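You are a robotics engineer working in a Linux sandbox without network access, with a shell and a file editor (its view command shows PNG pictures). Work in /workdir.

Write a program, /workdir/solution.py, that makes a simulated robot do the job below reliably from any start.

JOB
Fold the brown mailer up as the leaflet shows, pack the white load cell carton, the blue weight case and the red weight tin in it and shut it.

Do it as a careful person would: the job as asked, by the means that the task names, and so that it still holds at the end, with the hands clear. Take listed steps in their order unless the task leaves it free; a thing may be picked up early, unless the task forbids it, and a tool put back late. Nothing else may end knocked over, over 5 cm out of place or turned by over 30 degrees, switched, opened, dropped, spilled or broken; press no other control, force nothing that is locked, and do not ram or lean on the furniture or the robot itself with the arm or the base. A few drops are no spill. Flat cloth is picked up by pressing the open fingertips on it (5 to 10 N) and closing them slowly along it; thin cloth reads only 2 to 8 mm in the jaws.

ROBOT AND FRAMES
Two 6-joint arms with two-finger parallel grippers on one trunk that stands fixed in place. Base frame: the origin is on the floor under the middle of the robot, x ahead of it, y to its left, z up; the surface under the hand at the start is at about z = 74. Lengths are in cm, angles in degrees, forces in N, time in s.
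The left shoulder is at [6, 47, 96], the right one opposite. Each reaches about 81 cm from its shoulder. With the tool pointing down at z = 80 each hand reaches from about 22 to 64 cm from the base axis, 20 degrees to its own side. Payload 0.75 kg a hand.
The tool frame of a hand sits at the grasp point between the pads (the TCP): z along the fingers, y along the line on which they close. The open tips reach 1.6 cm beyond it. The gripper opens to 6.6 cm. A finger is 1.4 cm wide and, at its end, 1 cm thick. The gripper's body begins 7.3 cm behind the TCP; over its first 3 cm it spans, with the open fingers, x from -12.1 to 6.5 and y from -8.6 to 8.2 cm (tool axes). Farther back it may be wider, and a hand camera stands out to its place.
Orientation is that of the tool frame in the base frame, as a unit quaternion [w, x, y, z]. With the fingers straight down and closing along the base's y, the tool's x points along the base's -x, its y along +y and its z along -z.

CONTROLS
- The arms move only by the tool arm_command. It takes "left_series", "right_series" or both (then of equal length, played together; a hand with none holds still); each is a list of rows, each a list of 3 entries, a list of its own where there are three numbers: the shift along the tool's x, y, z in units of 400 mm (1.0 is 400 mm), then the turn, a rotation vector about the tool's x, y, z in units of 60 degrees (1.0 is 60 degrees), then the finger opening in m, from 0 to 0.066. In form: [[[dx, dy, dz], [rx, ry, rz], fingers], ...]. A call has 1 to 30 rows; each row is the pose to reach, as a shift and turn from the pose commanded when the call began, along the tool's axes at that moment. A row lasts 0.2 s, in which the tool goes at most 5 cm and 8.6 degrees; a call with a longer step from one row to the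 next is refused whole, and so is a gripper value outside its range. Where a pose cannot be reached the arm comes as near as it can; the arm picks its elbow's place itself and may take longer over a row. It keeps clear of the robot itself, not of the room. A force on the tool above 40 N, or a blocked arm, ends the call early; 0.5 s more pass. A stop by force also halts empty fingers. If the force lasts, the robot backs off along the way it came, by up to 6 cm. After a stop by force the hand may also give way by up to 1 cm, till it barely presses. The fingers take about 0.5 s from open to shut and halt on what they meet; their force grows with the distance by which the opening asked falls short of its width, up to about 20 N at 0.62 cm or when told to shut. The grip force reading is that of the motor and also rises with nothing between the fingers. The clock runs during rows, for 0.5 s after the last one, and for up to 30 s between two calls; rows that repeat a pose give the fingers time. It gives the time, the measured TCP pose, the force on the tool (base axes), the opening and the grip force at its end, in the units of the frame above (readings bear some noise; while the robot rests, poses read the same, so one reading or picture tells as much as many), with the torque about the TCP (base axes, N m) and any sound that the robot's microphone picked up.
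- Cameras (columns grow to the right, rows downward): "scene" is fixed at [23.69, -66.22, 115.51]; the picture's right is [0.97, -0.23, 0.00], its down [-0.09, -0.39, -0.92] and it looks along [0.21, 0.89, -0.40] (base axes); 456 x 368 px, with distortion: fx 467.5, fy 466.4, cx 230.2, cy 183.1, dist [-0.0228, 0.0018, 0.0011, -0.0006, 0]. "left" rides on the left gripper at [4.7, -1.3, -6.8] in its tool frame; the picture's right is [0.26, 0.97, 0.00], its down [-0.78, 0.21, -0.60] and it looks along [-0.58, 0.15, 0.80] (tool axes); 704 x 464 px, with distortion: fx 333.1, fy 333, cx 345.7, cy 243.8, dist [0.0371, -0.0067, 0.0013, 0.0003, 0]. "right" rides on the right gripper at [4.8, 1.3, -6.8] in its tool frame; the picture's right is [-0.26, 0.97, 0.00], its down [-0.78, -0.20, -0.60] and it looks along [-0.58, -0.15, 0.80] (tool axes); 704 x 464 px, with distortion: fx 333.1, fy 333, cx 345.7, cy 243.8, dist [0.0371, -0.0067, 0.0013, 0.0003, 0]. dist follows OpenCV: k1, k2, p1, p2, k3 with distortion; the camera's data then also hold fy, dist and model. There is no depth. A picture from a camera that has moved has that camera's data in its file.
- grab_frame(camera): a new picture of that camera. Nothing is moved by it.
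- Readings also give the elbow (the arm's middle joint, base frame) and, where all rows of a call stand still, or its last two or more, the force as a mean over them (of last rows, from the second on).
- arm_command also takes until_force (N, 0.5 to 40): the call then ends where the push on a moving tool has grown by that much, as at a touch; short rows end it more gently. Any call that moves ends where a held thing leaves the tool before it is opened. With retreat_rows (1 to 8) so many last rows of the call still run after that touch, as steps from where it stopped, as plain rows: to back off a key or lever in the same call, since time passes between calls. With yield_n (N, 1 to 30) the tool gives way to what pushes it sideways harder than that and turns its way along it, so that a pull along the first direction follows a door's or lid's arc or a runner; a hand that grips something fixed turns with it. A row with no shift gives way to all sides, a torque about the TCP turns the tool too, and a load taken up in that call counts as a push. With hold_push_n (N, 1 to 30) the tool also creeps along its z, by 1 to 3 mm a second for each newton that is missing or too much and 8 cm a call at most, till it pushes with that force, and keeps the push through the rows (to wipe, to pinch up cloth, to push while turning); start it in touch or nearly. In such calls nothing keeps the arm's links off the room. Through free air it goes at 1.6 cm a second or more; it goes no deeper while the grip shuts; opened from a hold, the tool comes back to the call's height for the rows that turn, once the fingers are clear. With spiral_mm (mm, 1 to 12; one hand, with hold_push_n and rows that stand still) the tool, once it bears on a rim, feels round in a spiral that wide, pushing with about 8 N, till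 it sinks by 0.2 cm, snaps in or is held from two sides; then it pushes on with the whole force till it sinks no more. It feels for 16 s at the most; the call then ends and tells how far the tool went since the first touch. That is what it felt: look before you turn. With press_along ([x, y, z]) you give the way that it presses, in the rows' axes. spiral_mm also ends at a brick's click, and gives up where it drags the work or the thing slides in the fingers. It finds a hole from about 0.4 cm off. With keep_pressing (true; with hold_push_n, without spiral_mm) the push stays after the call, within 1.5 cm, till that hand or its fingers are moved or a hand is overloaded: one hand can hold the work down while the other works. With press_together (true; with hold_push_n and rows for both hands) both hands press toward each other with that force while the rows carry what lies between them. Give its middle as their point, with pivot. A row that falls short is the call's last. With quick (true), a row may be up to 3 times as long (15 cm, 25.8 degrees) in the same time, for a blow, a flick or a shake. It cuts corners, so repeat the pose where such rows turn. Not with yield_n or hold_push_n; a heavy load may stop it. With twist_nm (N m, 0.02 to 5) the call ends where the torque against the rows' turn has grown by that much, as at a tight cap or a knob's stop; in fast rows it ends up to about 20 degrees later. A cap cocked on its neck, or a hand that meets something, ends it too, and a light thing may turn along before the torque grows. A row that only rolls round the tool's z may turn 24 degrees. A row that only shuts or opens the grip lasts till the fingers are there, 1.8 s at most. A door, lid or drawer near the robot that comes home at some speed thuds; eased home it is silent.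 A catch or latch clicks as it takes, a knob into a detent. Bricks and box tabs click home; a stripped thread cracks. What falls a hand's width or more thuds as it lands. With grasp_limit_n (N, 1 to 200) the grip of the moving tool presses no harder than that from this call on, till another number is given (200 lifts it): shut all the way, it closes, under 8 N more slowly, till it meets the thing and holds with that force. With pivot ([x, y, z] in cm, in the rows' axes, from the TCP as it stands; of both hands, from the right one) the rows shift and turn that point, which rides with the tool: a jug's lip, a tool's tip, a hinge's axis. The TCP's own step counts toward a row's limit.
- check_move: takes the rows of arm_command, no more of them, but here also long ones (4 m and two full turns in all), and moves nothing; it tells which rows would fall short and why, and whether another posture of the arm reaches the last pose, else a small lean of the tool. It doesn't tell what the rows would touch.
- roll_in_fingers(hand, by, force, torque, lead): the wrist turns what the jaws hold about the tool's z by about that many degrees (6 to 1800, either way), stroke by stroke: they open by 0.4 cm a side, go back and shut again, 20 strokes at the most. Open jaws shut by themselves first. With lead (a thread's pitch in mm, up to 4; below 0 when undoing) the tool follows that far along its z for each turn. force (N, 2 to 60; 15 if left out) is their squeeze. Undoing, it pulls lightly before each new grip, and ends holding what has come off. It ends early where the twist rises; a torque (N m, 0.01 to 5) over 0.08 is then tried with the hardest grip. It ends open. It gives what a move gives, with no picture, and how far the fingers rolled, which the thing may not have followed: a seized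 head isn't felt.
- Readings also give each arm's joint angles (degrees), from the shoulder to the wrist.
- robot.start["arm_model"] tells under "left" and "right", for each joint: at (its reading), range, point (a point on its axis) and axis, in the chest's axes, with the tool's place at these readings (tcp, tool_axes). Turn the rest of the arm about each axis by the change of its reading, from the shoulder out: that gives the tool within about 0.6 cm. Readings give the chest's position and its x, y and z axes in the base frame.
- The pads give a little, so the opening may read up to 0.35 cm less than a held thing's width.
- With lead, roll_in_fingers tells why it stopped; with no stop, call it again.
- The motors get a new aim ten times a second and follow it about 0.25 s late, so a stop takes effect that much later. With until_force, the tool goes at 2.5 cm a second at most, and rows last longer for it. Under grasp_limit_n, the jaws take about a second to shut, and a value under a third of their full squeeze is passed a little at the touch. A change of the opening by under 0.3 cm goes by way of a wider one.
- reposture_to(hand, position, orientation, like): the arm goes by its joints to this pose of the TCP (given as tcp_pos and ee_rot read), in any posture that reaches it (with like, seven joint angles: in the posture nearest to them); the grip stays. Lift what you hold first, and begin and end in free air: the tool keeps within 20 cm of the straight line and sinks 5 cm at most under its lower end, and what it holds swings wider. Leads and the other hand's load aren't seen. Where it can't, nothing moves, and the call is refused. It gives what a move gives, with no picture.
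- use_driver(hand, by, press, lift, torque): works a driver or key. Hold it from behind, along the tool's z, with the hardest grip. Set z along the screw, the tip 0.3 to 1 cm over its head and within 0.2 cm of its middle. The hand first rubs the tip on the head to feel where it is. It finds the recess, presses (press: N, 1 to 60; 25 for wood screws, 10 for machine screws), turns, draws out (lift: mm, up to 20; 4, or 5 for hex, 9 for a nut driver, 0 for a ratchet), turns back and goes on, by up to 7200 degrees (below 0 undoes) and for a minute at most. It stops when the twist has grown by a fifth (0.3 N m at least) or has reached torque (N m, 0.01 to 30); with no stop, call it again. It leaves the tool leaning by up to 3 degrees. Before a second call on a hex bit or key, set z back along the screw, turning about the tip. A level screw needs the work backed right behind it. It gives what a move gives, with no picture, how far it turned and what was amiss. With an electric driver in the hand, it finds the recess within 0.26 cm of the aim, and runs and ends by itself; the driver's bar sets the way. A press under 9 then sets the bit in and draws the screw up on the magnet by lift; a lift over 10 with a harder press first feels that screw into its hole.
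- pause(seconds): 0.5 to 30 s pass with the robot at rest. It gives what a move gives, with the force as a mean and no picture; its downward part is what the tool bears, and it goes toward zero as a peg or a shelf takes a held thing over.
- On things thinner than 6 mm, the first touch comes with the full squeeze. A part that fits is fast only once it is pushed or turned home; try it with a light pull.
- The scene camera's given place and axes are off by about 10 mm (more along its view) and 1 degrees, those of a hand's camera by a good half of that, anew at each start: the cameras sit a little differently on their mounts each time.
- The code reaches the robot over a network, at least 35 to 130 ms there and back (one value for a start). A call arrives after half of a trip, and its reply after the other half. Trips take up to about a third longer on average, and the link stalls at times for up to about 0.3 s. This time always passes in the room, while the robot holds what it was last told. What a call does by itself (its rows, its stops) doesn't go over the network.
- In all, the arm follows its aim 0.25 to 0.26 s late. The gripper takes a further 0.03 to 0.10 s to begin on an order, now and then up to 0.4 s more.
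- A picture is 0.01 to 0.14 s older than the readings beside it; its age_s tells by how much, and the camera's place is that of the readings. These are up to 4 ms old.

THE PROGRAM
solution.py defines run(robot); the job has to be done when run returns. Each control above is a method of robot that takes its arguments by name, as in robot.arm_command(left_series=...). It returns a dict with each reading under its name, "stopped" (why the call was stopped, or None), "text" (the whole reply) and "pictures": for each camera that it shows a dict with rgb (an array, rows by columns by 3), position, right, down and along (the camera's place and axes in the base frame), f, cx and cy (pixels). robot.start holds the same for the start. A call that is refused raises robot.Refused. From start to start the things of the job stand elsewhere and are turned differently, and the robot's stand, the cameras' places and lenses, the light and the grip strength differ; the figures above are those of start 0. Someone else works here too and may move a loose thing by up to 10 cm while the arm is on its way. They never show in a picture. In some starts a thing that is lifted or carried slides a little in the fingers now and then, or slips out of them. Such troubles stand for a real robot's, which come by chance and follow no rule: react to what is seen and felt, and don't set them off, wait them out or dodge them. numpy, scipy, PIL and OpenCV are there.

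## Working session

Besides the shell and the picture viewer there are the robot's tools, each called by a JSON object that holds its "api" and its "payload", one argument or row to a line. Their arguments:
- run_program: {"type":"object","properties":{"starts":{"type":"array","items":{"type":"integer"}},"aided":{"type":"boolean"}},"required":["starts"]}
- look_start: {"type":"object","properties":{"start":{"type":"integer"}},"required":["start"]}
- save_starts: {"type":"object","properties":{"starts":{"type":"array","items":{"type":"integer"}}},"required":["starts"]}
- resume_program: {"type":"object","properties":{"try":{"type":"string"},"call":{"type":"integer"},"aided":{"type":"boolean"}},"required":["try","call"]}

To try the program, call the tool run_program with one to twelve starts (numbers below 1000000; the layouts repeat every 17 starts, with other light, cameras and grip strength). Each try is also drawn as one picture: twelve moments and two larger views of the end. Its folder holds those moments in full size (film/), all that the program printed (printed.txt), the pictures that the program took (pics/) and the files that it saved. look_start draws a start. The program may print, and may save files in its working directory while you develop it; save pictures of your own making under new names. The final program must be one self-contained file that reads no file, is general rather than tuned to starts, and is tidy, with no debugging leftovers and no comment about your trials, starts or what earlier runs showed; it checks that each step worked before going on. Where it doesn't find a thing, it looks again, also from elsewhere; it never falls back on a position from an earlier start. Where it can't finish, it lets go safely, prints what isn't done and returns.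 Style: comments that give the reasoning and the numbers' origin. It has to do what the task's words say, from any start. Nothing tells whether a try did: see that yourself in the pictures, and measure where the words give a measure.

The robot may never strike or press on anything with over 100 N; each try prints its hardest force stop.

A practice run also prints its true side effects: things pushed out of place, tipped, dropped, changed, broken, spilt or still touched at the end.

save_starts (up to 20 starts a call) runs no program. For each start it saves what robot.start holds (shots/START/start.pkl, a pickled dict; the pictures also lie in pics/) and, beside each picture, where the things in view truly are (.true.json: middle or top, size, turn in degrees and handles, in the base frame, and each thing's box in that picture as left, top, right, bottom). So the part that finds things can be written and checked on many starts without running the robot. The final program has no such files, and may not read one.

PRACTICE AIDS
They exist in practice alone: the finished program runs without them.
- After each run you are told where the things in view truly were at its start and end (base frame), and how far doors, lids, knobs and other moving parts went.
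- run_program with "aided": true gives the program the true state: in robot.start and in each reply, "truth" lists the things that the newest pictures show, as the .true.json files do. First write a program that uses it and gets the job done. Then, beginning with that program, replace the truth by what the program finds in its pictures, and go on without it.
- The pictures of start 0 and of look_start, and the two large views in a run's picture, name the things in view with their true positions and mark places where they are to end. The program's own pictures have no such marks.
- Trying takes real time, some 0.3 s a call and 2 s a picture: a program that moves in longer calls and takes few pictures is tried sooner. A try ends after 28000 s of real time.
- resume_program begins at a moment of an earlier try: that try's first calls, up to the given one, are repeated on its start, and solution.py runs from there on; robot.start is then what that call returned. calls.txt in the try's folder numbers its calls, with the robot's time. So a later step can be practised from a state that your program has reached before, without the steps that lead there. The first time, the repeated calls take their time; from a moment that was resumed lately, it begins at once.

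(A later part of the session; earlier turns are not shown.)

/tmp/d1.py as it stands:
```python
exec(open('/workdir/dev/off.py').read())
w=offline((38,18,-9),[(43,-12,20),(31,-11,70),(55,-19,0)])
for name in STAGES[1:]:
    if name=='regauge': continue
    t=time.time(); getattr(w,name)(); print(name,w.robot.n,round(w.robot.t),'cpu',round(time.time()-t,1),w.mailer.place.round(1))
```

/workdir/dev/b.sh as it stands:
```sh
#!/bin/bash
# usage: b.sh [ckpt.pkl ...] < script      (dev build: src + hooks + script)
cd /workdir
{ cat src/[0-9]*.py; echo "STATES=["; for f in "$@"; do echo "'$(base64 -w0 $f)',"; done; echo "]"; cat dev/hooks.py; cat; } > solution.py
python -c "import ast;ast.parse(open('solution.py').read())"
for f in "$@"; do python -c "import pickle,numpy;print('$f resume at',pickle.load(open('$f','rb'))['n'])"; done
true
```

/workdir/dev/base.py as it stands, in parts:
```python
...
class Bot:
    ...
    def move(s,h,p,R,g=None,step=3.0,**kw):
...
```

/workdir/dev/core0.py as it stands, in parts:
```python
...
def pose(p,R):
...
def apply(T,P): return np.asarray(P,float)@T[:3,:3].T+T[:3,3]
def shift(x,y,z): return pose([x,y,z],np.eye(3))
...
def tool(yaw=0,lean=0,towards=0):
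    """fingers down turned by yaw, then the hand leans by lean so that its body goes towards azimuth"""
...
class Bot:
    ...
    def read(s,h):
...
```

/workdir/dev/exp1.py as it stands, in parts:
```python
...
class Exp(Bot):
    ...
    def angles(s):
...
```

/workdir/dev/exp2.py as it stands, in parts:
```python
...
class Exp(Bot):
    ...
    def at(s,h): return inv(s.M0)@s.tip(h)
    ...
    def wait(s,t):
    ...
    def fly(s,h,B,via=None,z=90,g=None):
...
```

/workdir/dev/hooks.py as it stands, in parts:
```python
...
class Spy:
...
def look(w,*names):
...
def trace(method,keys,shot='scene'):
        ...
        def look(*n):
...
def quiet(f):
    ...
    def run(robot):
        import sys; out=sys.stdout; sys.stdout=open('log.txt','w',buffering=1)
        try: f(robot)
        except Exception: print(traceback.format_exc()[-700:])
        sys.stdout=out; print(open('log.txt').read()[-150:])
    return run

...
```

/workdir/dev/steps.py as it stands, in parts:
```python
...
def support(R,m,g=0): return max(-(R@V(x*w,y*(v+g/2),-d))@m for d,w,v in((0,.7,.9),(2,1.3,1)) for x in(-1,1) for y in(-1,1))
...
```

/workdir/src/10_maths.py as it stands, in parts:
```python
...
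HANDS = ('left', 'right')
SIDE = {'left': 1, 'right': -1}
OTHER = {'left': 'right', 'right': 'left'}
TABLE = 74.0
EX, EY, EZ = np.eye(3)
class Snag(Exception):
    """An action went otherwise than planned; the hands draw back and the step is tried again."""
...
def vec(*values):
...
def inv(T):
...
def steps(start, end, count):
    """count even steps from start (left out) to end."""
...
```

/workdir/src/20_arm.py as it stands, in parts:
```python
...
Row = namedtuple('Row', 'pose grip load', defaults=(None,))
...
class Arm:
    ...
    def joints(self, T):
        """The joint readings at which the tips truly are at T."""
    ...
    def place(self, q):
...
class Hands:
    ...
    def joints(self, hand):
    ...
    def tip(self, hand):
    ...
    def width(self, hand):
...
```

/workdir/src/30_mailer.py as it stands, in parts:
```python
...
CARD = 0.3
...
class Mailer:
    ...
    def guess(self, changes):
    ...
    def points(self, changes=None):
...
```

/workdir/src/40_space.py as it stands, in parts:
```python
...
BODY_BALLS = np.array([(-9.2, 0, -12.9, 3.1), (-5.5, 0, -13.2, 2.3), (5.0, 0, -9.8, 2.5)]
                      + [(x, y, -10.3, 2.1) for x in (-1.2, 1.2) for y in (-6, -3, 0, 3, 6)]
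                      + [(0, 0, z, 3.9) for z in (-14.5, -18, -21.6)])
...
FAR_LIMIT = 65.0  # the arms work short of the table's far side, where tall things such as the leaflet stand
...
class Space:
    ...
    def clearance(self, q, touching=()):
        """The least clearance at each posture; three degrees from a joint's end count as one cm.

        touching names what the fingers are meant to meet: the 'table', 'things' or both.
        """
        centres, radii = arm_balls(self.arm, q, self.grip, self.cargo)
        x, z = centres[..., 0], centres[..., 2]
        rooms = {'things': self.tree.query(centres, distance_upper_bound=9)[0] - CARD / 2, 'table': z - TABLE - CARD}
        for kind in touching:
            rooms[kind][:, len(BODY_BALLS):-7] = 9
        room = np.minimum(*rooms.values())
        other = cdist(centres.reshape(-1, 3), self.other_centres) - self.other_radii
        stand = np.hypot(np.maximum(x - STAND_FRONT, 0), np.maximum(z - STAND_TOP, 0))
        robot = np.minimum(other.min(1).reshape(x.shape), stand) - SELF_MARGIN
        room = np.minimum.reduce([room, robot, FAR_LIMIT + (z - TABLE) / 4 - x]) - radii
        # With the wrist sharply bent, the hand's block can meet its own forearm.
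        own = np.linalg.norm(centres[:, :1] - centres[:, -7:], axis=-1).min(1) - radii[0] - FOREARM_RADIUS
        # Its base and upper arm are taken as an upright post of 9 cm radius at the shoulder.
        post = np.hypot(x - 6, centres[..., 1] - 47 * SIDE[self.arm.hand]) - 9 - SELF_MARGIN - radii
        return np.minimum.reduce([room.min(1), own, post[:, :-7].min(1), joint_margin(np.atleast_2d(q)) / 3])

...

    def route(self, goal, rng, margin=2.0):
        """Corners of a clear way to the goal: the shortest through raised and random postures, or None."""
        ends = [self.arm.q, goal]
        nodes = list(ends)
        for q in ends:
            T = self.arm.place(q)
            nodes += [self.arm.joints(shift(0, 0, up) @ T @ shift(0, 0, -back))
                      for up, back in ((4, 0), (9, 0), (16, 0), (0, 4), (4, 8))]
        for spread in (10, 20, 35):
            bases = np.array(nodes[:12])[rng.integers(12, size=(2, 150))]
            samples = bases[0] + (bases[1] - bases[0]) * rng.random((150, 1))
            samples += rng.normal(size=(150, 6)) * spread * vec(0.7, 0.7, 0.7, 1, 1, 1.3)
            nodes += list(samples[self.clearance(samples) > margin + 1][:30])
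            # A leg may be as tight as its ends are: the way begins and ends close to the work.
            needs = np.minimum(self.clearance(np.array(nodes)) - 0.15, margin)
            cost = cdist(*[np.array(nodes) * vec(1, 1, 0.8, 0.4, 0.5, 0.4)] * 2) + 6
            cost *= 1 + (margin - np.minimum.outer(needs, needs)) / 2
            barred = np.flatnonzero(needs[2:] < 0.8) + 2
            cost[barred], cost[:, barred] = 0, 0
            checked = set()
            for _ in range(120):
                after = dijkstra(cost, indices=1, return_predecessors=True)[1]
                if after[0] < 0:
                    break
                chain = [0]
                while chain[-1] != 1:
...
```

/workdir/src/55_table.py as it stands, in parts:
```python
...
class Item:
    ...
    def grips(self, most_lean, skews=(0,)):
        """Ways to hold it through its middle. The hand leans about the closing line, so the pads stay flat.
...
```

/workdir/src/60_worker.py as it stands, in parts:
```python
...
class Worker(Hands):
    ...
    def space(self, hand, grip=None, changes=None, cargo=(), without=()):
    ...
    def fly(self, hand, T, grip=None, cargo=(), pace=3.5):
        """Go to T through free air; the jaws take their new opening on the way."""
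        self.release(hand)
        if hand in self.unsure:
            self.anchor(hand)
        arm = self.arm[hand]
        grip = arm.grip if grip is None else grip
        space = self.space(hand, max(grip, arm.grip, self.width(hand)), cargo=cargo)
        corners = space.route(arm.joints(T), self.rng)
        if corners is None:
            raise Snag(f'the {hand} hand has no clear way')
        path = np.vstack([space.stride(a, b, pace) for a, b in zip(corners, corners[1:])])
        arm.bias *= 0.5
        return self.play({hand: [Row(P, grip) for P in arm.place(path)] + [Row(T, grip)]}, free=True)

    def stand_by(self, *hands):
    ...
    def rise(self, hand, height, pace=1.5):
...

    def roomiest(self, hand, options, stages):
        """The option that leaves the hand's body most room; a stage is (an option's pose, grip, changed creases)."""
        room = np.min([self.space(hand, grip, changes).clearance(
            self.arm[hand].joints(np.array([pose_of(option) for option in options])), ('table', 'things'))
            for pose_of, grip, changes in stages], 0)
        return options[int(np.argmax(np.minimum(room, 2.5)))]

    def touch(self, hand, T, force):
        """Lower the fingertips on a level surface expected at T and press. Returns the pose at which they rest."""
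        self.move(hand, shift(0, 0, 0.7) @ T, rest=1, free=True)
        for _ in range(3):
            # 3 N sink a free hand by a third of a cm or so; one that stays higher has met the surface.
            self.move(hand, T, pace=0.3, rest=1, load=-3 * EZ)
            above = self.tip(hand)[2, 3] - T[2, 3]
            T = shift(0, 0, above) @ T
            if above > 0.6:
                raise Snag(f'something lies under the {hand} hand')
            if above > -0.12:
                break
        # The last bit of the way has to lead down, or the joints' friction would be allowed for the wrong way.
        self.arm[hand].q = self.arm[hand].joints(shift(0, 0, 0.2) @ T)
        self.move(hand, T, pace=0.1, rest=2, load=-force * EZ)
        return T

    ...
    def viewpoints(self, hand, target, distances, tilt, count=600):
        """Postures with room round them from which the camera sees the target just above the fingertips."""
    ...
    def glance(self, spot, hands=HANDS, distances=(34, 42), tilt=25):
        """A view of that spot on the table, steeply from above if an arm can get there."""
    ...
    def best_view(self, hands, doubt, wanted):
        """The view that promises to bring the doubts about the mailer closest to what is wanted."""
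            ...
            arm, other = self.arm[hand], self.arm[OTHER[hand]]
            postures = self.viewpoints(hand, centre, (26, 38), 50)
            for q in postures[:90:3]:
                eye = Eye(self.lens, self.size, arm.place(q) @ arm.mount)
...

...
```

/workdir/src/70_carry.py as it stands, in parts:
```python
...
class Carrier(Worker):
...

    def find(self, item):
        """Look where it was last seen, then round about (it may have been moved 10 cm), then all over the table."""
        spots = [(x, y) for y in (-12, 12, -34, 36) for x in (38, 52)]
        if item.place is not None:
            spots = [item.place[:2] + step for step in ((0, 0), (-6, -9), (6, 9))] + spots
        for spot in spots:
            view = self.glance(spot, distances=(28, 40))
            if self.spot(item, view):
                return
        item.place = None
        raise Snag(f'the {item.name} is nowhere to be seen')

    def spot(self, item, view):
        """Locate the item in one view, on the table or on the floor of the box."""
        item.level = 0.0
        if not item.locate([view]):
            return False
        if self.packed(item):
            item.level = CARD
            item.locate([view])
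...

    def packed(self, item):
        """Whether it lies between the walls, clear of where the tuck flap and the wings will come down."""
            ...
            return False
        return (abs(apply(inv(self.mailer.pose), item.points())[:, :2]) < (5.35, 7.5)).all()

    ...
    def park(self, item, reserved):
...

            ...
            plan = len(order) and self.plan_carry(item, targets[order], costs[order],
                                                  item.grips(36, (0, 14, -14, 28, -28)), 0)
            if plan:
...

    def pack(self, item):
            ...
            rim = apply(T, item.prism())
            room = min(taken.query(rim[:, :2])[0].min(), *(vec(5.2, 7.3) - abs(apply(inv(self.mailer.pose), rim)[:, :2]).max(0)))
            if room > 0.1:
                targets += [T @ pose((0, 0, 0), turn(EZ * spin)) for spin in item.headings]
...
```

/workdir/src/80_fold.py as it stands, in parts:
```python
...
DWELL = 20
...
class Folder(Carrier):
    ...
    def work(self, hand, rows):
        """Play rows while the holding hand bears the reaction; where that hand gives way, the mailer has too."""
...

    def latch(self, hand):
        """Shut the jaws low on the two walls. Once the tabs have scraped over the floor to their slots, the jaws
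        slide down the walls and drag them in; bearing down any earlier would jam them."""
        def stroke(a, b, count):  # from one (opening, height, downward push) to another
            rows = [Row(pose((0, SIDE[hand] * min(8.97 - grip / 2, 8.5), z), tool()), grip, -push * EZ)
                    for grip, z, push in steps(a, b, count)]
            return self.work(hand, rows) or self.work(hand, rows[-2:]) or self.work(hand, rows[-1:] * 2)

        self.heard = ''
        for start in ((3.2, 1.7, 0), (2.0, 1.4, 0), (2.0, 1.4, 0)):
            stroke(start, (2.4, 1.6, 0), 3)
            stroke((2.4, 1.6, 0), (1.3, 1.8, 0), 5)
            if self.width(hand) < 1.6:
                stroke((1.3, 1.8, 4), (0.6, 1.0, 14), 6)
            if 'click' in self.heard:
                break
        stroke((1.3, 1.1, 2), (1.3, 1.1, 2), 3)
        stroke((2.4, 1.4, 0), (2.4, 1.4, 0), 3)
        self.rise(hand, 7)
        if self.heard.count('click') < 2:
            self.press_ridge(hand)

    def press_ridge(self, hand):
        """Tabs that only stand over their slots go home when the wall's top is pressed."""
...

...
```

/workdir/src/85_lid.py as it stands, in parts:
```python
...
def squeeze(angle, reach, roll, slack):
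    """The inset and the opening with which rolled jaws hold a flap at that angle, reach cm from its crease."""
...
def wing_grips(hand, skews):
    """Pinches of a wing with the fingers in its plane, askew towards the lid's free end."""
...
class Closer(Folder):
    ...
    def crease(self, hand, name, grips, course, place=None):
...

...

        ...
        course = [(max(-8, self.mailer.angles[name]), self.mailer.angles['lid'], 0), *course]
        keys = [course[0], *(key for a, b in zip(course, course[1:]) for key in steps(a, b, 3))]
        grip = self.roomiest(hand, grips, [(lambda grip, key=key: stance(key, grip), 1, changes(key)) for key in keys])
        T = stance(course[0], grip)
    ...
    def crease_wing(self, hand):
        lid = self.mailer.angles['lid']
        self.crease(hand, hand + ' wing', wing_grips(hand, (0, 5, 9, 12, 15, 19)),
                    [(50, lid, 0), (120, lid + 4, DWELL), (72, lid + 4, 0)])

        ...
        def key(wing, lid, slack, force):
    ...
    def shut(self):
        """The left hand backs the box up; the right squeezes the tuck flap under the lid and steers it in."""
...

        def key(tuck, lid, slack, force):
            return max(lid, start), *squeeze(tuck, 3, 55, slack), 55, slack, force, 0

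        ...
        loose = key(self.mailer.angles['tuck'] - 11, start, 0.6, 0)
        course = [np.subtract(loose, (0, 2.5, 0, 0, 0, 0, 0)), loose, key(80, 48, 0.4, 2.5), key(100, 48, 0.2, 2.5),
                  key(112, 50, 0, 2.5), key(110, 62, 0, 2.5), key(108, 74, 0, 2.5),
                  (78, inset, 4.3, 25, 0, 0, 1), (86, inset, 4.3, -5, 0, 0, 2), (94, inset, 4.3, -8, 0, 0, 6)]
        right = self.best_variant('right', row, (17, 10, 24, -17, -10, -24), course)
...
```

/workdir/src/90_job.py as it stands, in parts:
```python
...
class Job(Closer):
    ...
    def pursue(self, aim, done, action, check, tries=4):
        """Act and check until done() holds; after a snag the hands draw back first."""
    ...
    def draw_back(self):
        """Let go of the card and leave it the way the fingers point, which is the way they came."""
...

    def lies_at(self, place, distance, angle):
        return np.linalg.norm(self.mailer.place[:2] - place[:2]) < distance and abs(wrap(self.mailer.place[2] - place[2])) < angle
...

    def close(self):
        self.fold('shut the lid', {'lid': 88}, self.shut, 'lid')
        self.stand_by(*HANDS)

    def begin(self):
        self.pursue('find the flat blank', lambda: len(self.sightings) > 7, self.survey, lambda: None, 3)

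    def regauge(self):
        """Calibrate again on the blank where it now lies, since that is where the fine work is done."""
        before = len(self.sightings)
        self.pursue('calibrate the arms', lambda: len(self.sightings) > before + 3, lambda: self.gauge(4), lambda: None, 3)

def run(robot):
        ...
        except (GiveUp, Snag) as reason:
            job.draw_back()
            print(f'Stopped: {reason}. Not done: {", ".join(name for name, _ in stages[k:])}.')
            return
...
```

```bash
cd /workdir; cat > dev/ed.py <<'E'
def sub(f,a,b):
    f='/workdir/'+f; s=open(f).read(); assert s.count(a)==1,(f,s.count(a),a); open(f,'w').write(s.replace(a,b))
def between(f,a,b,new):
    f='/workdir/'+f; s=open(f).read(); i=s.index(a); j=s.index(b,i) if b else len(s); open(f,'w').write(s[:i]+new+s[j:])
E
python - <<'E'
exec(open('/workdir/dev/ed.py').read())
between('src/80_fold.py','    def latch(self','    def press_ridge','''    def latch(self, hand):
        """Shut the jaws low on the two walls, which scrapes the tabs over the floor to their slots; bearing down
        any earlier would jam them. Then bear down and ease the grip till the jaws slide and drag the tabs in."""
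        def stroke(a, b, count):  # from one (opening, height, downward push) to another
            rows = [Row(pose((0, SIDE[hand] * min(8.97 - grip / 2, 8.5), z), tool()), grip, -push * EZ)
                    for grip, z, push in steps(a, b, count)]
            return self.work(hand, rows) or self.work(hand, rows[-2:]) or self.work(hand, rows[-1:] * 2)

        self.heard = ''
        stroke((3.2, 1.7, 0), (2.4, 1.6, 0), 3)
        stroke((2.4, 1.6, 0), (1.3, 1.8, 0), 5)
        stroke((1.3, 1.8, 0), (0.3, 1.8, 0), 3)
        if self.width(hand) < 1.4:
            stroke((0.3, 1.8, 0), (0.3, 1.7, 22), 5)
            if self.heard.count('click') < 2:
                stroke((0.3, 1.7, 22), (0.8, 1.3, 22), 6)
        stroke((0.8, 1.2, 10), (1.3, 1.1, 2), 3)
        stroke((2.4, 1.4, 0), (2.4, 1.4, 0), 3)
        self.rise(hand, 7)
        if self.heard.count('click') < 2:
            self.press_ridge(hand)

''')
# routes and far things
sub('src/60_worker.py',"corners = space.route(arm.joints(T), self.rng)\n","corners = space.route(arm.joints(T), self.rng, 2.0) or space.route(arm.joints(T), self.rng, 1.0)\n")
sub('src/40_space.py',"def route(self, goal, rng, margin=2.0):","def route(self, goal, rng, margin):")
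sub('src/40_space.py',"barred = np.flatnonzero(needs[2:] < 0.8) + 2","barred = np.flatnonzero(needs[2:] < 0.4 * margin) + 2")
sub('src/40_space.py',"""        room = np.minimum.reduce([room, robot, FAR_LIMIT + (z - TABLE) / 4 - x]) - radii
""","""        far = FAR_LIMIT + (z - TABLE) / 4 - x
        far[:, len(BODY_BALLS):-7] += 8  # the fingers may follow an item that has been put there
        room = np.minimum.reduce([room, robot, far]) - radii
""")
sub('src/70_carry.py',"item.grips(36, (0, 14, -14, 28, -28))","item.grips(48, (0, 14, -14, 28, -28))")
between('src/60_worker.py','    def roomiest','    def touch','''    def roomiest(self, hand, options, stages):
        """The option that leaves the hand's body most room; a stage is (an option's pose, grip, changed creases).

        A joint that leaps from one stage to the next shows that the wrist comes straight in between.
        """
        q = np.array([self.arm[hand].joints(np.array([pose_of(option) for option in options])) for pose_of, *_ in stages])
        rooms = [self.space(hand, grip, changes).clearance(postures, ('table', 'things'))
                 for postures, (_, grip, changes) in zip(q, stages)]
        return options[np.minimum(np.min([*rooms, 4 - abs(np.diff(q, axis=0)).max((0, 2)) / 20], 0), 2.5).argmax()]

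''')
sub('src/85_lid.py',"for key in steps(a, b, 3))]\n        grip =","for key in steps(a, b, 6))]\n        grip =")
sub('src/85_lid.py',"wing_grips(hand, (0, 5, 9, 12, 15, 19))","wing_grips(hand, (5, 9, 12, 15, 19, 23))")
# find
between('src/70_carry.py','    def find(self','    def spot(','''    def find(self, item):
        """Look where it was last seen, then round about (it may have been moved 10 cm), then all over the table.

        The box's walls hide what lies in it from any camera that is not straight above it.
        """
        def glances():
            box = [(self.mailer.place, 4)] * 2 * int(self.mailer.angles['front'] > 45)
            if item.place is not None:
                yield from box * int(np.linalg.norm(item.place[:2] - self.mailer.place[:2]) < 8)
                yield from [(item.place[:2] + step, 25) for step in ((0, 0), (-6, -9), (6, 9))]
            yield from box + [((x, y), 25) for y in (-12, 12, -34, 36) for x in (38, 52)]

        for spot, tilt in glances():
            if self.spot(item, self.glance(spot, distances=(26, 38), tilt=tilt)):
                return
        item.place = None
        raise Snag(f'the {item.name} is nowhere to be seen')

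''')
# flat views for the shut lid
sub('src/60_worker.py',"postures = self.viewpoints(hand, centre, (26, 38), 50)\n            for q in postures[:90:3]:","""# A lid that is nearly shut sticks out of the box's outline only when seen from low down.
            postures = self.viewpoints(hand, centre, (26, 38), 75 if guess.angles['lid'] > 80 else 50)
            for q in postures[:90:3]:""")
E
grep -n "def shut" -A32 src/85_lid.py | head -5
```

```text
127:    def shut(self):
128-        """The left hand backs the box up; the right squeezes the tuck flap under the lid and steers it in."""
129-        def row(lid, inset, grip, roll, slack, force, press, variant):
130-            F = self.mailer.frames({'lid': lid})['lid'] @ shift(22.35, -1.5, CARD / 2 - slack)
131-            return Row(astride(F, EX, -EY, grip, roll, abs(variant), inset, np.sign(variant)), grip,
```

```bash
cd /workdir; python - <<'E'
exec(open('/workdir/dev/ed.py').read())
sub('src/85_lid.py',"            return max(lid, start), *squeeze(tuck, 3, 55, slack), 55, slack, force, 0","            return lid, *squeeze(tuck, 3, 55, slack), 55, slack, force, 0")
sub('src/85_lid.py',"""        course = [np.subtract(loose, (0, 2.5, 0, 0, 0, 0, 0)), loose, key(80, 48, 0.4, 2.5), key(100, 48, 0.2, 2.5),
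                  key(112, 50, 0, 2.5), key(110, 62, 0, 2.5), key(108, 74, 0, 2.5),
""","""        high = np.clip(start, 48, 58)  # up to here the flap swings in over the front wall
        course = [np.subtract(loose, (0, 2.5, 0, 0, 0, 0, 0)), loose, key(80, max(start, 48), 0.4, 2.5),
                  key(100, high, 0.2, 2.5), key(112, high + 2, 0, 2.5), key(110, 62, 0, 2.5), key(108, 74, 0, 2.5),
""")
s=open('src/85_lid.py').read()
s+='''
    def press_lid(self):
        """Press the lid home with a fingertip. Returns whether it lay level between the walls then."""
        hand = 'left' if self.mailer.place[1] > 0 else 'right'
        R = tool(0, 8, 110 * SIDE[hand])
        T = self.mailer.at((-3.3, 0, 5.8 + support(R, EZ)), R)
        self.stand_by(OTHER[hand])
        self.fly(hand, shift(0, 0, 4.5) @ T, 0)
        self.outcomes = [{'lid': 95}, {'lid': 70}]
        self.move(hand, shift(0, 0, 0.5) @ T, pace=0.6)
        self.move(hand, T, pace=0.2, rest=3, load=-7 * EZ)
        level = self.tip(hand)[2, 3] < T[2, 3] + 0.4
        self.wait(DWELL)
        self.rise(hand, 5, 0.5)
        return level
'''
open('src/85_lid.py','w').write(s)
between('src/90_job.py','    def close(self','    def begin(self','''    def close(self):
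        """The last degrees of the lid hide between the walls, so they are felt; that it stays down is seen."""
        def action():
            felt[:] = [self.press_lid() if self.mailer.angles['lid'] > 78 else self.shut()]

        felt = [False]
        self.pursue('shut the lid', lambda: felt[0] and self.outcomes == [{}] and self.mailer.angles['lid'] > 84,
                    lambda: self.outcomes == [{}] and action(), lambda: self.look('lid'), 7)
        self.stand_by(*HANDS)

''')
sub('src/70_carry.py',"""        if self.packed(item):
            item.level = CARD""","""        if (abs(apply(inv(self.mailer.pose), np.r_[item.place[:2], 0])[:2]) < (5.5, 8)).all():
            item.level = CARD""")
sub('src/70_carry.py',"""        return (abs(apply(inv(self.mailer.pose), item.points())[:, :2]) < (5.35, 7.5)).all()""",
"""        return (abs(apply(inv(self.mailer.pose), item.points())[:, :2] - (0.35, 0)) < (5.3, 7.5)).all()""")
sub('src/70_carry.py',"""            room = min(taken.query(rim[:, :2])[0].min(), *(vec(5.2, 7.3) - abs(apply(inv(self.mailer.pose), rim)[:, :2]).max(0)))
""","""            extent = abs(apply(inv(self.mailer.pose), rim)[:, :2] - (0.2, 0)).max(0)
            room = min(taken.query(rim[:, :2])[0].min(), *(vec(5.05, 7.3) - extent))
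""")
sub('src/90_job.py',"""            job.draw_back()
            print(""","""            job.give_up()
            print(""")
sub('src/90_job.py',"""    def lies_at(""","""    def give_up(self):
        self.draw_back()
        for hand in HANDS:
            try:
                self.stand_by(hand)
            except Snag:
                self.draw_back()

    def lies_at(""")
sub('dev/hooks.py',"""    except Exception: print(traceback.format_exc()[-700:])
    print('real',round(time.time()-t),'pic time',round(w.robot.pt))
""","""    except GiveUp as e: print('GIVEUP',e); w.give_up()
    except Exception: print(traceback.format_exc()[-700:])
    print('real',round(time.time()-t))
""")
sub('dev/hooks.py',"print(open('log.txt').read()[-150:])","print(open('log.txt').read()[-60:])")
E
timeout 550 python /tmp/d1.py 2>&1 | tail -22
```

```text
make_room 21 34 cpu 10.5 [38. 18. -9.]
place_blank 40 71 cpu 4.0 [35.8  7.   0. ]
     tight fly left -0.7 raise_back
back_wall 99 179 cpu 5.3 [41.5  6.5  0. ]
front_wall 130 244 cpu 1.5 [41.5  6.5  0. ]
ears 200 459 cpu 5.7 [41.5  6.5  0. ]
sides 295 592 cpu 3.2 [41.5  6.5  0. ]
place_box 305 611 cpu 1.1 [33.7 -0.5  0. ]
   carry white right lean 6 skew 0 w 3.4 [ 45.5 -21.5  30. ] -> [34.1  3. ] 0
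   carry blue right lean 0 skew 0 w 5.6 [ 30.5 -21.5  60. ] -> [36.3 -3. ] 90
   carry red right lean 0 skew 0 w 4.4 [ 55. -19.   0.] -> [31.4 -3.2] 30
pack_all 341 684 cpu 6.0 [33.7 -0.5  0. ]
     room right [1.  1.3 1.7 0.6]
     room right [-1.2  0.8  2.2  1.7  1.1  0.5]
     room left [-1.6  0.1  1.6  1.7  1.1 -1.4]
lid_flaps 374 823 cpu 5.3 [33.7 -0.5  0. ]
     room left [1.6 2.7 2.9 2.7]
     room left [ 4.3 -0.4  4.2 -0.4  4.2 -0.4]
     room right [-0.9  4.3 -0.9  4.2 -0.9  4.2]
wings 402 936 cpu 3.6 [35.8  3.   5. ]
     room right [ 0.9  0.6  1.4 -0.8 -1.6  1.1]
close 427 1035 cpu 2.7 [35.8  3.   5. ]
```

```bash
cd /workdir; dev/b.sh <<'E'
trace('roll_side','Router Rtop Rinner Rfear Rbear Louter Ltop Linner',shot='scene')
trace('shut','lid tuck back front')
trace('press_lid','lid tuck back')
trace('lower_wings','lid Lwing Rwing back')
run=quiet(whole)
E
```

```text
(no output)
```

{"api": "run_program", "payload": {
  "starts": [0,2,4,6,8,10,12,13,14,15,16,20],
  "aided": true
}}

```text
start 0: the program ran to its end; ended at 1122 s after 524 calls; force stops 0; side effects: none; picture: runs/065_start0/film.png
truly, at the start (base frame, cm): brown mailer middle [38.3, 18.0, 74.1], turned -99.0 degrees; white load cell carton middle [43.3, -12.3, 74.8], turned -72.0 degrees; brown mailer inside top [38.7, 17.9, 74.3], turned -99.0 degrees; blue weight case middle [31.4, -10.7, 74.8], turned 151.0 degrees; red weight tin middle [54.9, -19.4, 74.8], turned 167.0 degrees; brown mailer front wall middle [29.8, 19.3, 74.1], turned to 0.0 degrees (shut 90.0, open 0.0); brown mailer right inner wall middle [35.5, 0.0, 74.1], turned to 0.0 degrees (shut 90.0, open 0.0); brown mailer right front ear middle [28.3, 8.4, 74.1], turned to -0.0 degrees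 (shut 90.0, open 0.0); brown mailer right outer wall middle [36.5, 6.4, 74.1], turned to -0.0 degrees (shut 90.0, open 0.0); brown mailer right wall top middle [36.0, 3.2, 74.1], turned to 0.0 degrees (shut 90.0, open 0.0); brown mailer left front ear middle [31.6, 30.1, 74.1], turned to -0.0 degrees (shut 90.0, open 0.0); brown mailer back wall middle [46.7, 16.7, 74.1], turned to -0.0 degrees (shut 90.0, open 0.0); brown mailer right back ear middle [44.9, 5.9, 74.1], turned to 0.0 degrees (shut 90.0, open 0.0); brown mailer left outer wall middle [40.0, 29.6, 74.1], turned to -0.0 degrees (shut 90.0, open 0.0); blue spacer middle [36.5, -29.0, 74.6], turned -86.0 degrees; thumb nut middle [44.0, -29.0, 74.7], turned 0.0 degrees
truly, at the end (base frame, cm): brown mailer middle [42.9, 5.3, 74.1], turned -90.0 degrees; white load cell carton middle [45.2, -21.5, 74.8], turned -150.0 degrees; brown mailer inside top [43.3, 5.3, 74.3], turned -90.0 degrees; blue weight case middle [58.8, -27.4, 74.8], turned -149.0 degrees; red weight tin middle [54.9, -19.4, 74.8], turned 167.0 degrees; blue spacer middle [36.5, -37.5, 74.6], turned -95.0 degrees; bar load cell middle [29.0, -33.5, 76.5], turned -90.0 degrees; balance base middle [36.5, -57.0, 76.8], turned -90.0 degrees; thumb nut middle [44.0, -37.0, 74.7], turned 0.0 degrees; blue spacer middle [36.5, -29.0, 74.6], turned -86.0 degrees; pan pad middle [51.5, -41.5, 74.9], turned -90.0 degrees; pan pad middle [52.1, -46.5, 74.9], turned -90.0 degrees; pan pad middle [51.5, -51.5, 74.9], turned -90.0 degrees; thumb nut middle [44.0, -29.0, 74.7], turned 0.0 degrees; bubble level middle [51.5, -35.5, 74.8], turned -90.0 degrees; pan pad middle [52.1, -56.5, 74.9], turned -90.0 degrees
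truly, parts that move: brown mailer front wall turns from 90 (shut) to 0 (open) degrees: 0 at the start, 0 to 145.9 on the way, 91.1 at the end; brown mailer right inner wall turns from 90 (shut) to 0 (open) degrees: 0 at the start, 0 to 110.7 on the way, 95.7 at the end; brown mailer right front ear turns from 90 (shut) to 0 (open) degrees: -0 at the start, -22 to 152.8 on the way, 89.5 at the end; brown mailer right outer wall turns from 90 (shut) to 0 (open) degrees: -0 at the start, -0 to 92.3 on the way, 89.6 at the end; brown mailer right wall top turns from 90 (shut) to 0 (open) degrees: 0 at the start, 0 to 94.7 on the way, 83.5 at the end; brown mailer left front ear turns from 90 (shut) to 0 (open) degrees: -0 at the start, -22 to 146.4 on the way, 87.6 at the end; brown mailer back wall turns from 90 (shut) to 0 (open) degrees: -0 at the start, -0.1 to 158.4 on the way, 91.3 at the end; brown mailer right back ear turns from 90 (shut) to 0 (open) degrees: 0 at the start, -70.3 to 144.3 on the way, 89.5 at the end
 Linner 63/44
GIVEUP could not lock the left wall
real 1075

start 2: the program ran to its end; ended at 1584 s after 630 calls; force stops 1, the hardest at 40 N; side effects: none; picture: runs/065_start2/film.png
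truly, at the start (base frame, cm): brown mailer middle [35.5, 30.7, 74.1], turned -105.0 degrees; white load cell carton middle [57.3, 8.0, 74.8], turned -110.0 degrees; brown mailer inside top [35.9, 30.6, 74.3], turned -105.0 degrees; blue weight case middle [28.6, -8.8, 74.8], turned 27.0 degrees; red weight tin middle [43.5, -1.4, 74.8], turned -45.0 degrees; blue spacer middle [36.5, -19.0, 74.6], turned -86.0 degrees; thumb nut middle [44.0, -19.0, 74.7], turned 0.0 degrees; brown mailer right inner wall middle [30.7, 13.1, 74.1], turned to 0.0 degrees (shut 90.0, open 0.0); bar load cell middle [29.0, -23.5, 76.5], turned -90.0 degrees; brown mailer front wall middle [27.3, 32.9, 74.1], turned to 0.0 degrees (shut 90.0, open 0.0); brown mailer right wall top middle [31.6, 16.2, 74.1], turned to 0.0 degrees (shut 90.0, open 0.0); overload stop middle [51.5, -19.0, 74.6], turned -90.0 degrees; brown mailer left front ear middle [30.3, 43.5, 74.1], turned to -0.0 degrees (shut 90.0, open 0.0); brown mailer right back ear middle [40.7, 17.8, 74.1], turned to 0.0 degrees (shut 90.0, open 0.0); blue spacer middle [36.5, -27.5, 74.6], turned -95.0 degrees; brown mailer left outer wall middle [38.7, 42.0, 74.1], turned to -0.0 degrees (shut 90.0, open 0.0)
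truly, at the end (base frame, cm): brown mailer middle [34.9, 2.9, 74.1], turned -89.0 degrees; balance base middle [36.5, -47.0, 76.8], turned -90.0 degrees; blue spacer middle [36.5, -27.5, 74.6], turned -95.0 degrees; pan pad middle [51.5, -41.5, 74.9], turned -90.0 degrees; pan pad middle [52.1, -46.5, 74.9], turned -90.0 degrees; pan pad middle [52.1, -36.5, 74.9], turned -90.0 degrees; display module middle [52.0, -54.8, 75.1], turned -90.0 degrees; bar load cell middle [29.0, -23.5, 76.5], turned -90.0 degrees; pan pad middle [51.5, -31.5, 74.9], turned -90.0 degrees; pan carrier middle [32.5, -69.5, 74.8], turned -85.0 degrees; blue spacer middle [36.5, -19.0, 74.6], turned -86.0 degrees; bubble level middle [51.5, -25.5, 74.8], turned -90.0 degrees; thumb nut middle [44.0, -19.0, 74.7], turned 0.0 degrees; brown mailer left wall top middle [34.7, 11.4, 80.0], turned to 84.7 degrees (shut 90.0, open 0.0); round pan middle [49.0, -70.5, 75.3], turned 0.0 degrees; balance leaflet middle [70.4, -47.0, 87.3], turned -90.0 degrees
truly, parts that move: brown mailer right inner wall turns from 90 (shut) to 0 (open) degrees: 0 at the start, 0 to 111.1 on the way, 100.6 at the end; brown mailer front wall turns from 90 (shut) to 0 (open) degrees: 0 at the start, 0 to 144.6 on the way, 83.9 at the end; brown mailer right wall top turns from 90 (shut) to 0 (open) degrees: 0 at the start, 0 to 85.3 on the way, 78.5 at the end; brown mailer left front ear turns from 90 (shut) to 0 (open) degrees: -0 at the start, -6.9 to 147.7 on the way, 89.4 at the end; brown mailer right back ear turns from 90 (shut) to 0 (open) degrees: 0 at the start, -65.8 to 145.7 on the way, 89.5 at the end; brown mailer left outer wall turns from 90 (shut) to 0 (open) degrees: -0 at the start, -0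 to 91.6 on the way, 89.5 at the end; brown mailer right front ear turns from 90 (shut) to 0 (open) degrees: -0 at the start, -18.4 to 153.3 on the way, 89.5 at the end; brown mailer right outer wall turns from 90 (shut) to 0 (open) degrees: -0 at the start, -0 to 92.5 on the way, 89.6 at the end
97
CKPT close 630 t 1584 pics 92 cpu 138
ALL DONE
real 1400

start 4: the program ran to its end; ended at 1003 s after 439 calls; force stops 1, the hardest at 40 N; side effects: none; picture: runs/065_start4/film.png
truly, at the start (base frame, cm): brown mailer middle [34.8, 8.3, 74.1], turned -77.0 degrees; white load cell carton middle [52.6, -9.3, 74.8], turned 161.0 degrees; brown mailer inside top [35.2, 8.4, 74.3], turned -77.0 degrees; blue weight case middle [61.7, -8.8, 74.8], turned 97.0 degrees; red weight tin middle [54.4, -17.0, 74.8], turned -71.0 degrees; brown mailer left back ear middle [40.5, 20.9, 74.1], turned to 0.0 degrees (shut 90.0, open 0.0); brown mailer left outer wall middle [32.1, 19.8, 74.1], turned to -0.0 degrees (shut 90.0, open 0.0); brown mailer left wall top middle [31.4, 22.9, 74.1], turned to 0.0 degrees (shut 90.0, open 0.0); brown mailer back wall middle [43.1, 10.3, 74.1], turned to -0.0 degrees (shut 90.0, open 0.0); brown mailer left inner wall middle [30.6, 26.0, 74.1], turned to 0.0 degrees (shut 90.0, open 0.0); brown mailer left lid wing middle [49.1, 21.8, 74.1], turned to 0.0 degrees (shut 90.0, open 0.0); blue spacer middle [36.5, -29.0, 74.6], turned -86.0 degrees; brown mailer left front ear middle [24.1, 17.1, 74.1], turned to -0.0 degrees (shut 90.0, open 0.0); thumb nut middle [44.0, -29.0, 74.7], turned 0.0 degrees; brown mailer lid middle [51.3, 12.2, 74.1], turned to -0.0 degrees (shut 90.0, open 0.0); brown mailer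 right inner wall middle [38.9, -9.4, 74.1], turned to 0.0 degrees (shut 90.0, open 0.0)
truly, at the end (base frame, cm): brown mailer middle [43.4, 4.5, 74.1], turned -84.0 degrees; white load cell carton middle [56.9, -26.6, 74.8], turned 149.0 degrees; brown mailer inside top [43.8, 4.5, 74.3], turned -84.0 degrees; blue weight case middle [48.3, -21.8, 74.8], turned 60.0 degrees; red weight tin middle [54.4, -17.0, 74.8], turned -71.0 degrees; blue spacer middle [36.5, -37.5, 74.6], turned -95.0 degrees; bar load cell middle [29.0, -33.5, 76.5], turned -90.0 degrees; balance base middle [36.5, -57.0, 76.8], turned -90.0 degrees; thumb nut middle [44.0, -37.0, 74.7], turned 0.0 degrees; blue spacer middle [36.5, -29.0, 74.6], turned -86.0 degrees; pan pad middle [51.5, -41.5, 74.9], turned -90.0 degrees; pan pad middle [52.1, -46.5, 74.9], turned -90.0 degrees; pan pad middle [51.5, -51.5, 74.9], turned -90.0 degrees; thumb nut middle [44.0, -29.0, 74.7], turned 0.0 degrees; bubble level middle [51.5, -35.5, 74.8], turned -90.0 degrees; pan pad middle [52.1, -56.5, 74.9], turned -90.0 degrees
truly, parts that move: brown mailer left back ear turns from 90 (shut) to 0 (open) degrees: 0 at the start, -67.5 to 147.4 on the way, 82.9 at the end; brown mailer left outer wall turns from 90 (shut) to 0 (open) degrees: -0 at the start, -0 to 0.7 on the way, 0.2 at the end; brown mailer left wall top turns from 90 (shut) to 0 (open) degrees: 0 at the start, -0.1 to 0.5 on the way, 0.4 at the end; brown mailer back wall turns from 90 (shut) to 0 (open) degrees: -0 at the start, -0.1 to 157.6 on the way, 86.6 at the end; brown mailer left inner wall turns from 90 (shut) to 0 (open) degrees: 0 at the start, 0 to 0.3 on the way, 0.2 at the end; brown mailer left lid wing turns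 from 90 (shut) to 0 (open) degrees: 0 at the start, -4.1 to 96.2 on the way, 11.1 at the end; brown mailer left front ear turns from 90 (shut) to 0 (open) degrees: -0 at the start, -20.6 to 148.9 on the way, 72.1 at the end; brown mailer lid turns from 90 (shut) to 0 (open) degrees: -0 at the start, -89.2 to 4.7 on the way, -52.2 at the end
 39 Rinner 58
GIVEUP could not lock the right wall
real 968

start 6: the program ran to its end; ended at 1607 s after 618 calls; force stops 0; side effects: none; picture: runs/065_start6/film.png
truly, at the start (base frame, cm): brown mailer middle [41.3, 27.8, 74.1], turned -99.0 degrees; white load cell carton middle [38.4, -5.5, 74.8], turned -169.0 degrees; brown mailer inside top [41.7, 27.7, 74.3], turned -99.0 degrees; blue weight case middle [56.5, -18.6, 74.8], turned -163.0 degrees; red weight tin middle [47.7, -8.2, 74.8], turned 42.0 degrees; blue spacer middle [41.5, -24.0, 74.6], turned -86.0 degrees; brown mailer right inner wall middle [38.6, 9.8, 74.1], turned to 0.0 degrees (shut 90.0, open 0.0); brown mailer front wall middle [32.9, 29.1, 74.1], turned to 0.0 degrees (shut 90.0, open 0.0); bar load cell middle [34.0, -28.5, 76.5], turned -90.0 degrees; brown mailer left front ear middle [34.6, 39.9, 74.1], turned to -0.0 degrees (shut 90.0, open 0.0); brown mailer right wall top middle [39.1, 13.0, 74.1], turned to 0.0 degrees (shut 90.0, open 0.0); brown mailer left outer wall middle [43.1, 39.4, 74.1], turned to -0.0 degrees (shut 90.0, open 0.0); brown mailer back wall middle [49.8, 26.5, 74.1], turned to -0.0 degrees (shut 90.0, open 0.0); thumb nut middle [49.0, -24.0, 74.7], turned 0.0 degrees; brown mailer right front ear middle [31.3, 18.2, 74.1], turned to -0.0 degrees (shut 90.0, open 0.0); brown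 mailer right outer wall middle [39.6, 16.2, 74.1], turned to -0.0 degrees (shut 90.0, open 0.0)
truly, at the end (base frame, cm): brown mailer middle [36.3, 2.6, 74.1], turned -83.0 degrees; balance base middle [41.5, -52.0, 76.8], turned -90.0 degrees; blue spacer middle [41.5, -32.5, 74.6], turned -95.0 degrees; bar load cell middle [34.0, -28.5, 76.5], turned -90.0 degrees; thumb nut middle [49.0, -32.0, 74.7], turned 0.0 degrees; blue spacer middle [41.5, -24.0, 74.6], turned -86.0 degrees; pan pad middle [56.5, -46.5, 74.9], turned -90.0 degrees; pan pad middle [57.1, -41.5, 74.9], turned -90.0 degrees; pan pad middle [57.1, -51.5, 74.9], turned -90.0 degrees; pan pad middle [56.5, -36.5, 74.9], turned -90.0 degrees; thumb nut middle [49.0, -24.0, 74.7], turned 0.0 degrees; bubble level middle [56.5, -30.5, 74.8], turned -90.0 degrees; display module middle [57.0, -59.8, 75.1], turned -90.0 degrees; brown mailer left wall top middle [35.4, 11.1, 80.0], turned to 82.5 degrees (shut 90.0, open 0.0); pan carrier middle [37.5, -74.5, 74.8], turned -85.0 degrees; overload stop middle [56.5, -24.0, 74.6], turned -90.0 degrees
truly, parts that move: brown mailer right inner wall turns from 90 (shut) to 0 (open) degrees: 0 at the start, 0 to 111 on the way, 99.4 at the end; brown mailer front wall turns from 90 (shut) to 0 (open) degrees: 0 at the start, 0 to 143.8 on the way, 84.2 at the end; brown mailer left front ear turns from 90 (shut) to 0 (open) degrees: -0 at the start, -16.2 to 147.2 on the way, 89.4 at the end; brown mailer right wall top turns from 90 (shut) to 0 (open) degrees: 0 at the start, 0 to 85 on the way, 79.7 at the end; brown mailer left outer wall turns from 90 (shut) to 0 (open) degrees: -0 at the start, -0 to 91.1 on the way, 89.5 at the end; brown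 mailer back wall turns from 90 (shut) to 0 (open) degrees: -0 at the start, -0.1 to 159.3 on the way, 86.1 at the end; brown mailer right front ear turns from 90 (shut) to 0 (open) degrees: -0 at the start, -16.2 to 148.5 on the way, 89.5 at the end; brown mailer right outer wall turns from 90 (shut) to 0 (open) degrees: -0 at the start, -0 to 92.5 on the way, 89.6 at the end
96
CKPT close 618 t 1607 pics 82 cpu 137
ALL DONE
real 1512

start 8: the program ran to its end; ended at 1554 s after 637 calls; force stops 0; side effects: none; picture: runs/065_start8/film.png
truly, at the start (base frame, cm): brown mailer middle [36.3, 14.8, 74.1], turned -90.0 degrees; white load cell carton middle [52.0, -7.1, 74.8], turned 78.0 degrees; brown mailer inside top [36.7, 14.8, 74.3], turned -90.0 degrees; blue weight case middle [37.6, -11.0, 74.8], turned -64.0 degrees; red weight tin middle [53.2, -17.3, 74.8], turned -48.0 degrees; brown mailer front wall middle [27.7, 14.8, 74.1], turned to -0.0 degrees (shut 90.0, open 0.0); brown mailer right front ear middle [27.8, 3.9, 74.1], turned to -0.0 degrees (shut 90.0, open 0.0); brown mailer right outer wall middle [36.2, 3.0, 74.1], turned to -0.0 degrees (shut 90.0, open 0.0); brown mailer back wall middle [44.8, 14.8, 74.1], turned to -0.0 degrees (shut 90.0, open 0.0); brown mailer left front ear middle [27.9, 25.8, 74.1], turned to -0.0 degrees (shut 90.0, open 0.0); brown mailer left outer wall middle [36.3, 26.6, 74.1], turned to -0.0 degrees (shut 90.0, open 0.0); brown mailer right wall top middle [36.2, -0.2, 74.1], turned to 0.0 degrees (shut 90.0, open 0.0); brown mailer left wall top middle [36.3, 29.8, 74.1], turned to 0.0 degrees (shut 90.0, open 0.0); brown mailer right back ear middle [44.6, 3.8, 74.1],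 turned to 0.0 degrees (shut 90.0, open 0.0); brown mailer left back ear middle [44.7, 25.7, 74.1], turned to 0.0 degrees (shut 90.0, open 0.0); brown mailer right inner wall middle [36.2, -3.4, 74.1], turned to 0.0 degrees (shut 90.0, open 0.0)
truly, at the end (base frame, cm): balance base middle [41.5, -52.0, 76.8], turned -90.0 degrees; blue spacer middle [41.5, -32.5, 74.6], turned -95.0 degrees; bar load cell middle [34.0, -28.5, 76.5], turned -90.0 degrees; thumb nut middle [49.0, -32.0, 74.7], turned 0.0 degrees; pan pad middle [56.5, -46.5, 74.9], turned -90.0 degrees; blue spacer middle [41.5, -24.0, 74.6], turned -86.0 degrees; pan pad middle [57.1, -41.5, 74.9], turned -90.0 degrees; pan pad middle [57.1, -51.5, 74.9], turned -90.0 degrees; pan pad middle [56.5, -36.5, 74.9], turned -90.0 degrees; thumb nut middle [49.0, -24.0, 74.7], turned 0.0 degrees; bubble level middle [56.5, -30.5, 74.8], turned -90.0 degrees; pan carrier middle [37.5, -74.5, 74.8], turned -85.0 degrees; brown mailer left wall top middle [35.6, 11.0, 80.0], turned to 85.2 degrees (shut 90.0, open 0.0); overload stop middle [56.5, -24.0, 74.6], turned -90.0 degrees; brown mailer left outer wall middle [35.6, 11.3, 77.1], turned to 89.5 degrees (shut 90.0, open 0.0); brown mailer left back ear middle [39.0, 11.2, 77.1], turned to 89.4 degrees (shut 90.0, open 0.0)
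truly, parts that move: brown mailer front wall turns from 90 (shut) to 0 (open) degrees: -0 at the start, -0 to 145.2 on the way, 84.2 at the end; brown mailer right front ear turns from 90 (shut) to 0 (open) degrees: -0 at the start, -20 to 151.3 on the way, 89.5 at the end; brown mailer right outer wall turns from 90 (shut) to 0 (open) degrees: -0 at the start, -0 to 92.4 on the way, 89.5 at the end; brown mailer back wall turns from 90 (shut) to 0 (open) degrees: -0 at the start, -0.1 to 152.4 on the way, 85.6 at the end; brown mailer left front ear turns from 90 (shut) to 0 (open) degrees: -0 at the start, -20 to 145.3 on the way, 89.4 at the end; brown mailer left outer wall turns from 90 (shut) to 0 (open) degrees: -0 at the start, -0 to 91.4 on the way, 89.5 at the end; brown mailer right wall top turns from 90 (shut) to 0 (open) degrees: 0 at the start, 0 to 86.1 on the way, 80.5 at the end; brown mailer left wall top turns from 90 (shut) to 0 (open) degrees: 0 at the start, -0.1 to 91.7 on the way, 85.2 at the end
89
CKPT close 637 t 1554 pics 97 cpu 142
ALL DONE
real 1427

start 10: the program ran to its end; ended at 1503 s after 604 calls; force stops 0; side effects: none; picture: runs/065_start10/film.png
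truly, at the start (base frame, cm): brown mailer middle [39.3, 18.3, 74.1], turned -147.0 degrees; white load cell carton middle [56.7, -13.1, 74.8], turned -17.0 degrees; brown mailer inside top [39.5, 18.0, 74.3], turned -147.0 degrees; blue weight case middle [43.9, -14.2, 74.8], turned -169.0 degrees; red weight tin middle [35.3, -10.7, 74.8], turned -28.0 degrees; brown mailer right lid wing middle [40.4, -1.3, 74.1], turned to 0.0 degrees (shut 90.0, open 0.0); brown mailer left outer wall middle [49.2, 24.7, 74.1], turned to -0.0 degrees (shut 90.0, open 0.0); brown mailer left front ear middle [43.9, 31.4, 74.1], turned to -0.0 degrees (shut 90.0, open 0.0); brown mailer front wall middle [34.7, 25.5, 74.1], turned to 0.0 degrees (shut 90.0, open 0.0); brown mailer left wall top middle [51.9, 26.5, 74.1], turned to 0.0 degrees (shut 90.0, open 0.0); brown mailer left inner wall middle [54.5, 28.2, 74.1], turned to 0.0 degrees (shut 90.0, open 0.0); brown mailer left back ear middle [53.1, 17.3, 74.1], turned to 0.0 degrees (shut 90.0, open 0.0); brown mailer right back ear middle [34.7, 5.3, 74.1], turned to 0.0 degrees (shut 90.0, open 0.0); brown mailer back wall middle [44.0, 11.1, 74.1], turned to -0.0 degrees (shut 90.0, open 0.0); blue spacer middle [36.5, -29.0, 74.6], turned -86.0 degrees; brown mailer right front ear middle [25.5, 19.4, 74.1], turned to -0.0 degrees (shut 90.0, open 0.0)
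truly, at the end (base frame, cm): brown mailer middle [35.2, 2.4, 74.1], turned -86.0 degrees; blue spacer middle [36.5, -37.5, 74.6], turned -95.0 degrees; bar load cell middle [29.0, -33.5, 76.5], turned -90.0 degrees; balance base middle [36.5, -57.0, 76.8], turned -90.0 degrees; thumb nut middle [44.0, -37.0, 74.7], turned 0.0 degrees; blue spacer middle [36.5, -29.0, 74.6], turned -86.0 degrees; pan pad middle [51.5, -41.5, 74.9], turned -90.0 degrees; pan pad middle [52.1, -46.5, 74.9], turned -90.0 degrees; pan pad middle [51.5, -51.5, 74.9], turned -90.0 degrees; thumb nut middle [44.0, -29.0, 74.7], turned 0.0 degrees; bubble level middle [51.5, -35.5, 74.8], turned -90.0 degrees; pan pad middle [52.1, -56.5, 74.9], turned -90.0 degrees; overload stop middle [51.5, -29.0, 74.6], turned -90.0 degrees; display module middle [52.0, -64.8, 75.1], turned -90.0 degrees; brown mailer left wall top middle [34.6, 10.9, 80.0], turned to 82.9 degrees (shut 90.0, open 0.0); brown mailer left outer wall middle [34.6, 11.3, 77.1], turned to 89.5 degrees (shut 90.0, open 0.0)
truly, parts that move: brown mailer right lid wing turns from 90 (shut) to 0 (open) degrees: 0 at the start, -0.6 to 120.1 on the way, 89 at the end; brown mailer left outer wall turns from 90 (shut) to 0 (open) degrees: -0 at the start, -0 to 90.8 on the way, 89.5 at the end; brown mailer left front ear turns from 90 (shut) to 0 (open) degrees: -0 at the start, -15.1 to 147.5 on the way, 89.4 at the end; brown mailer front wall turns from 90 (shut) to 0 (open) degrees: 0 at the start, 0 to 143.6 on the way, 84.5 at the end; brown mailer left wall top turns from 90 (shut) to 0 (open) degrees: 0 at the start, 0 to 93.7 on the way, 82.9 at the end; brown mailer left inner wall turns from 90 (shut) to 0 (open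) degrees: 0 at the start, -0.1 to 101.9 on the way, 96.3 at the end; brown mailer left back ear turns from 90 (shut) to 0 (open) degrees: 0 at the start, -67 to 147.2 on the way, 89.5 at the end; brown mailer right back ear turns from 90 (shut) to 0 (open) degrees: 0 at the start, -67.2 to 141.5 on the way, 89.5 at the end
96
CKPT close 604 t 1503 pics 79 cpu 124
ALL DONE
real 1323

start 12: the program ran to its end; ended at 174 s after 76 calls; force stops 0; side effects: none; picture: runs/065_start12/film.png
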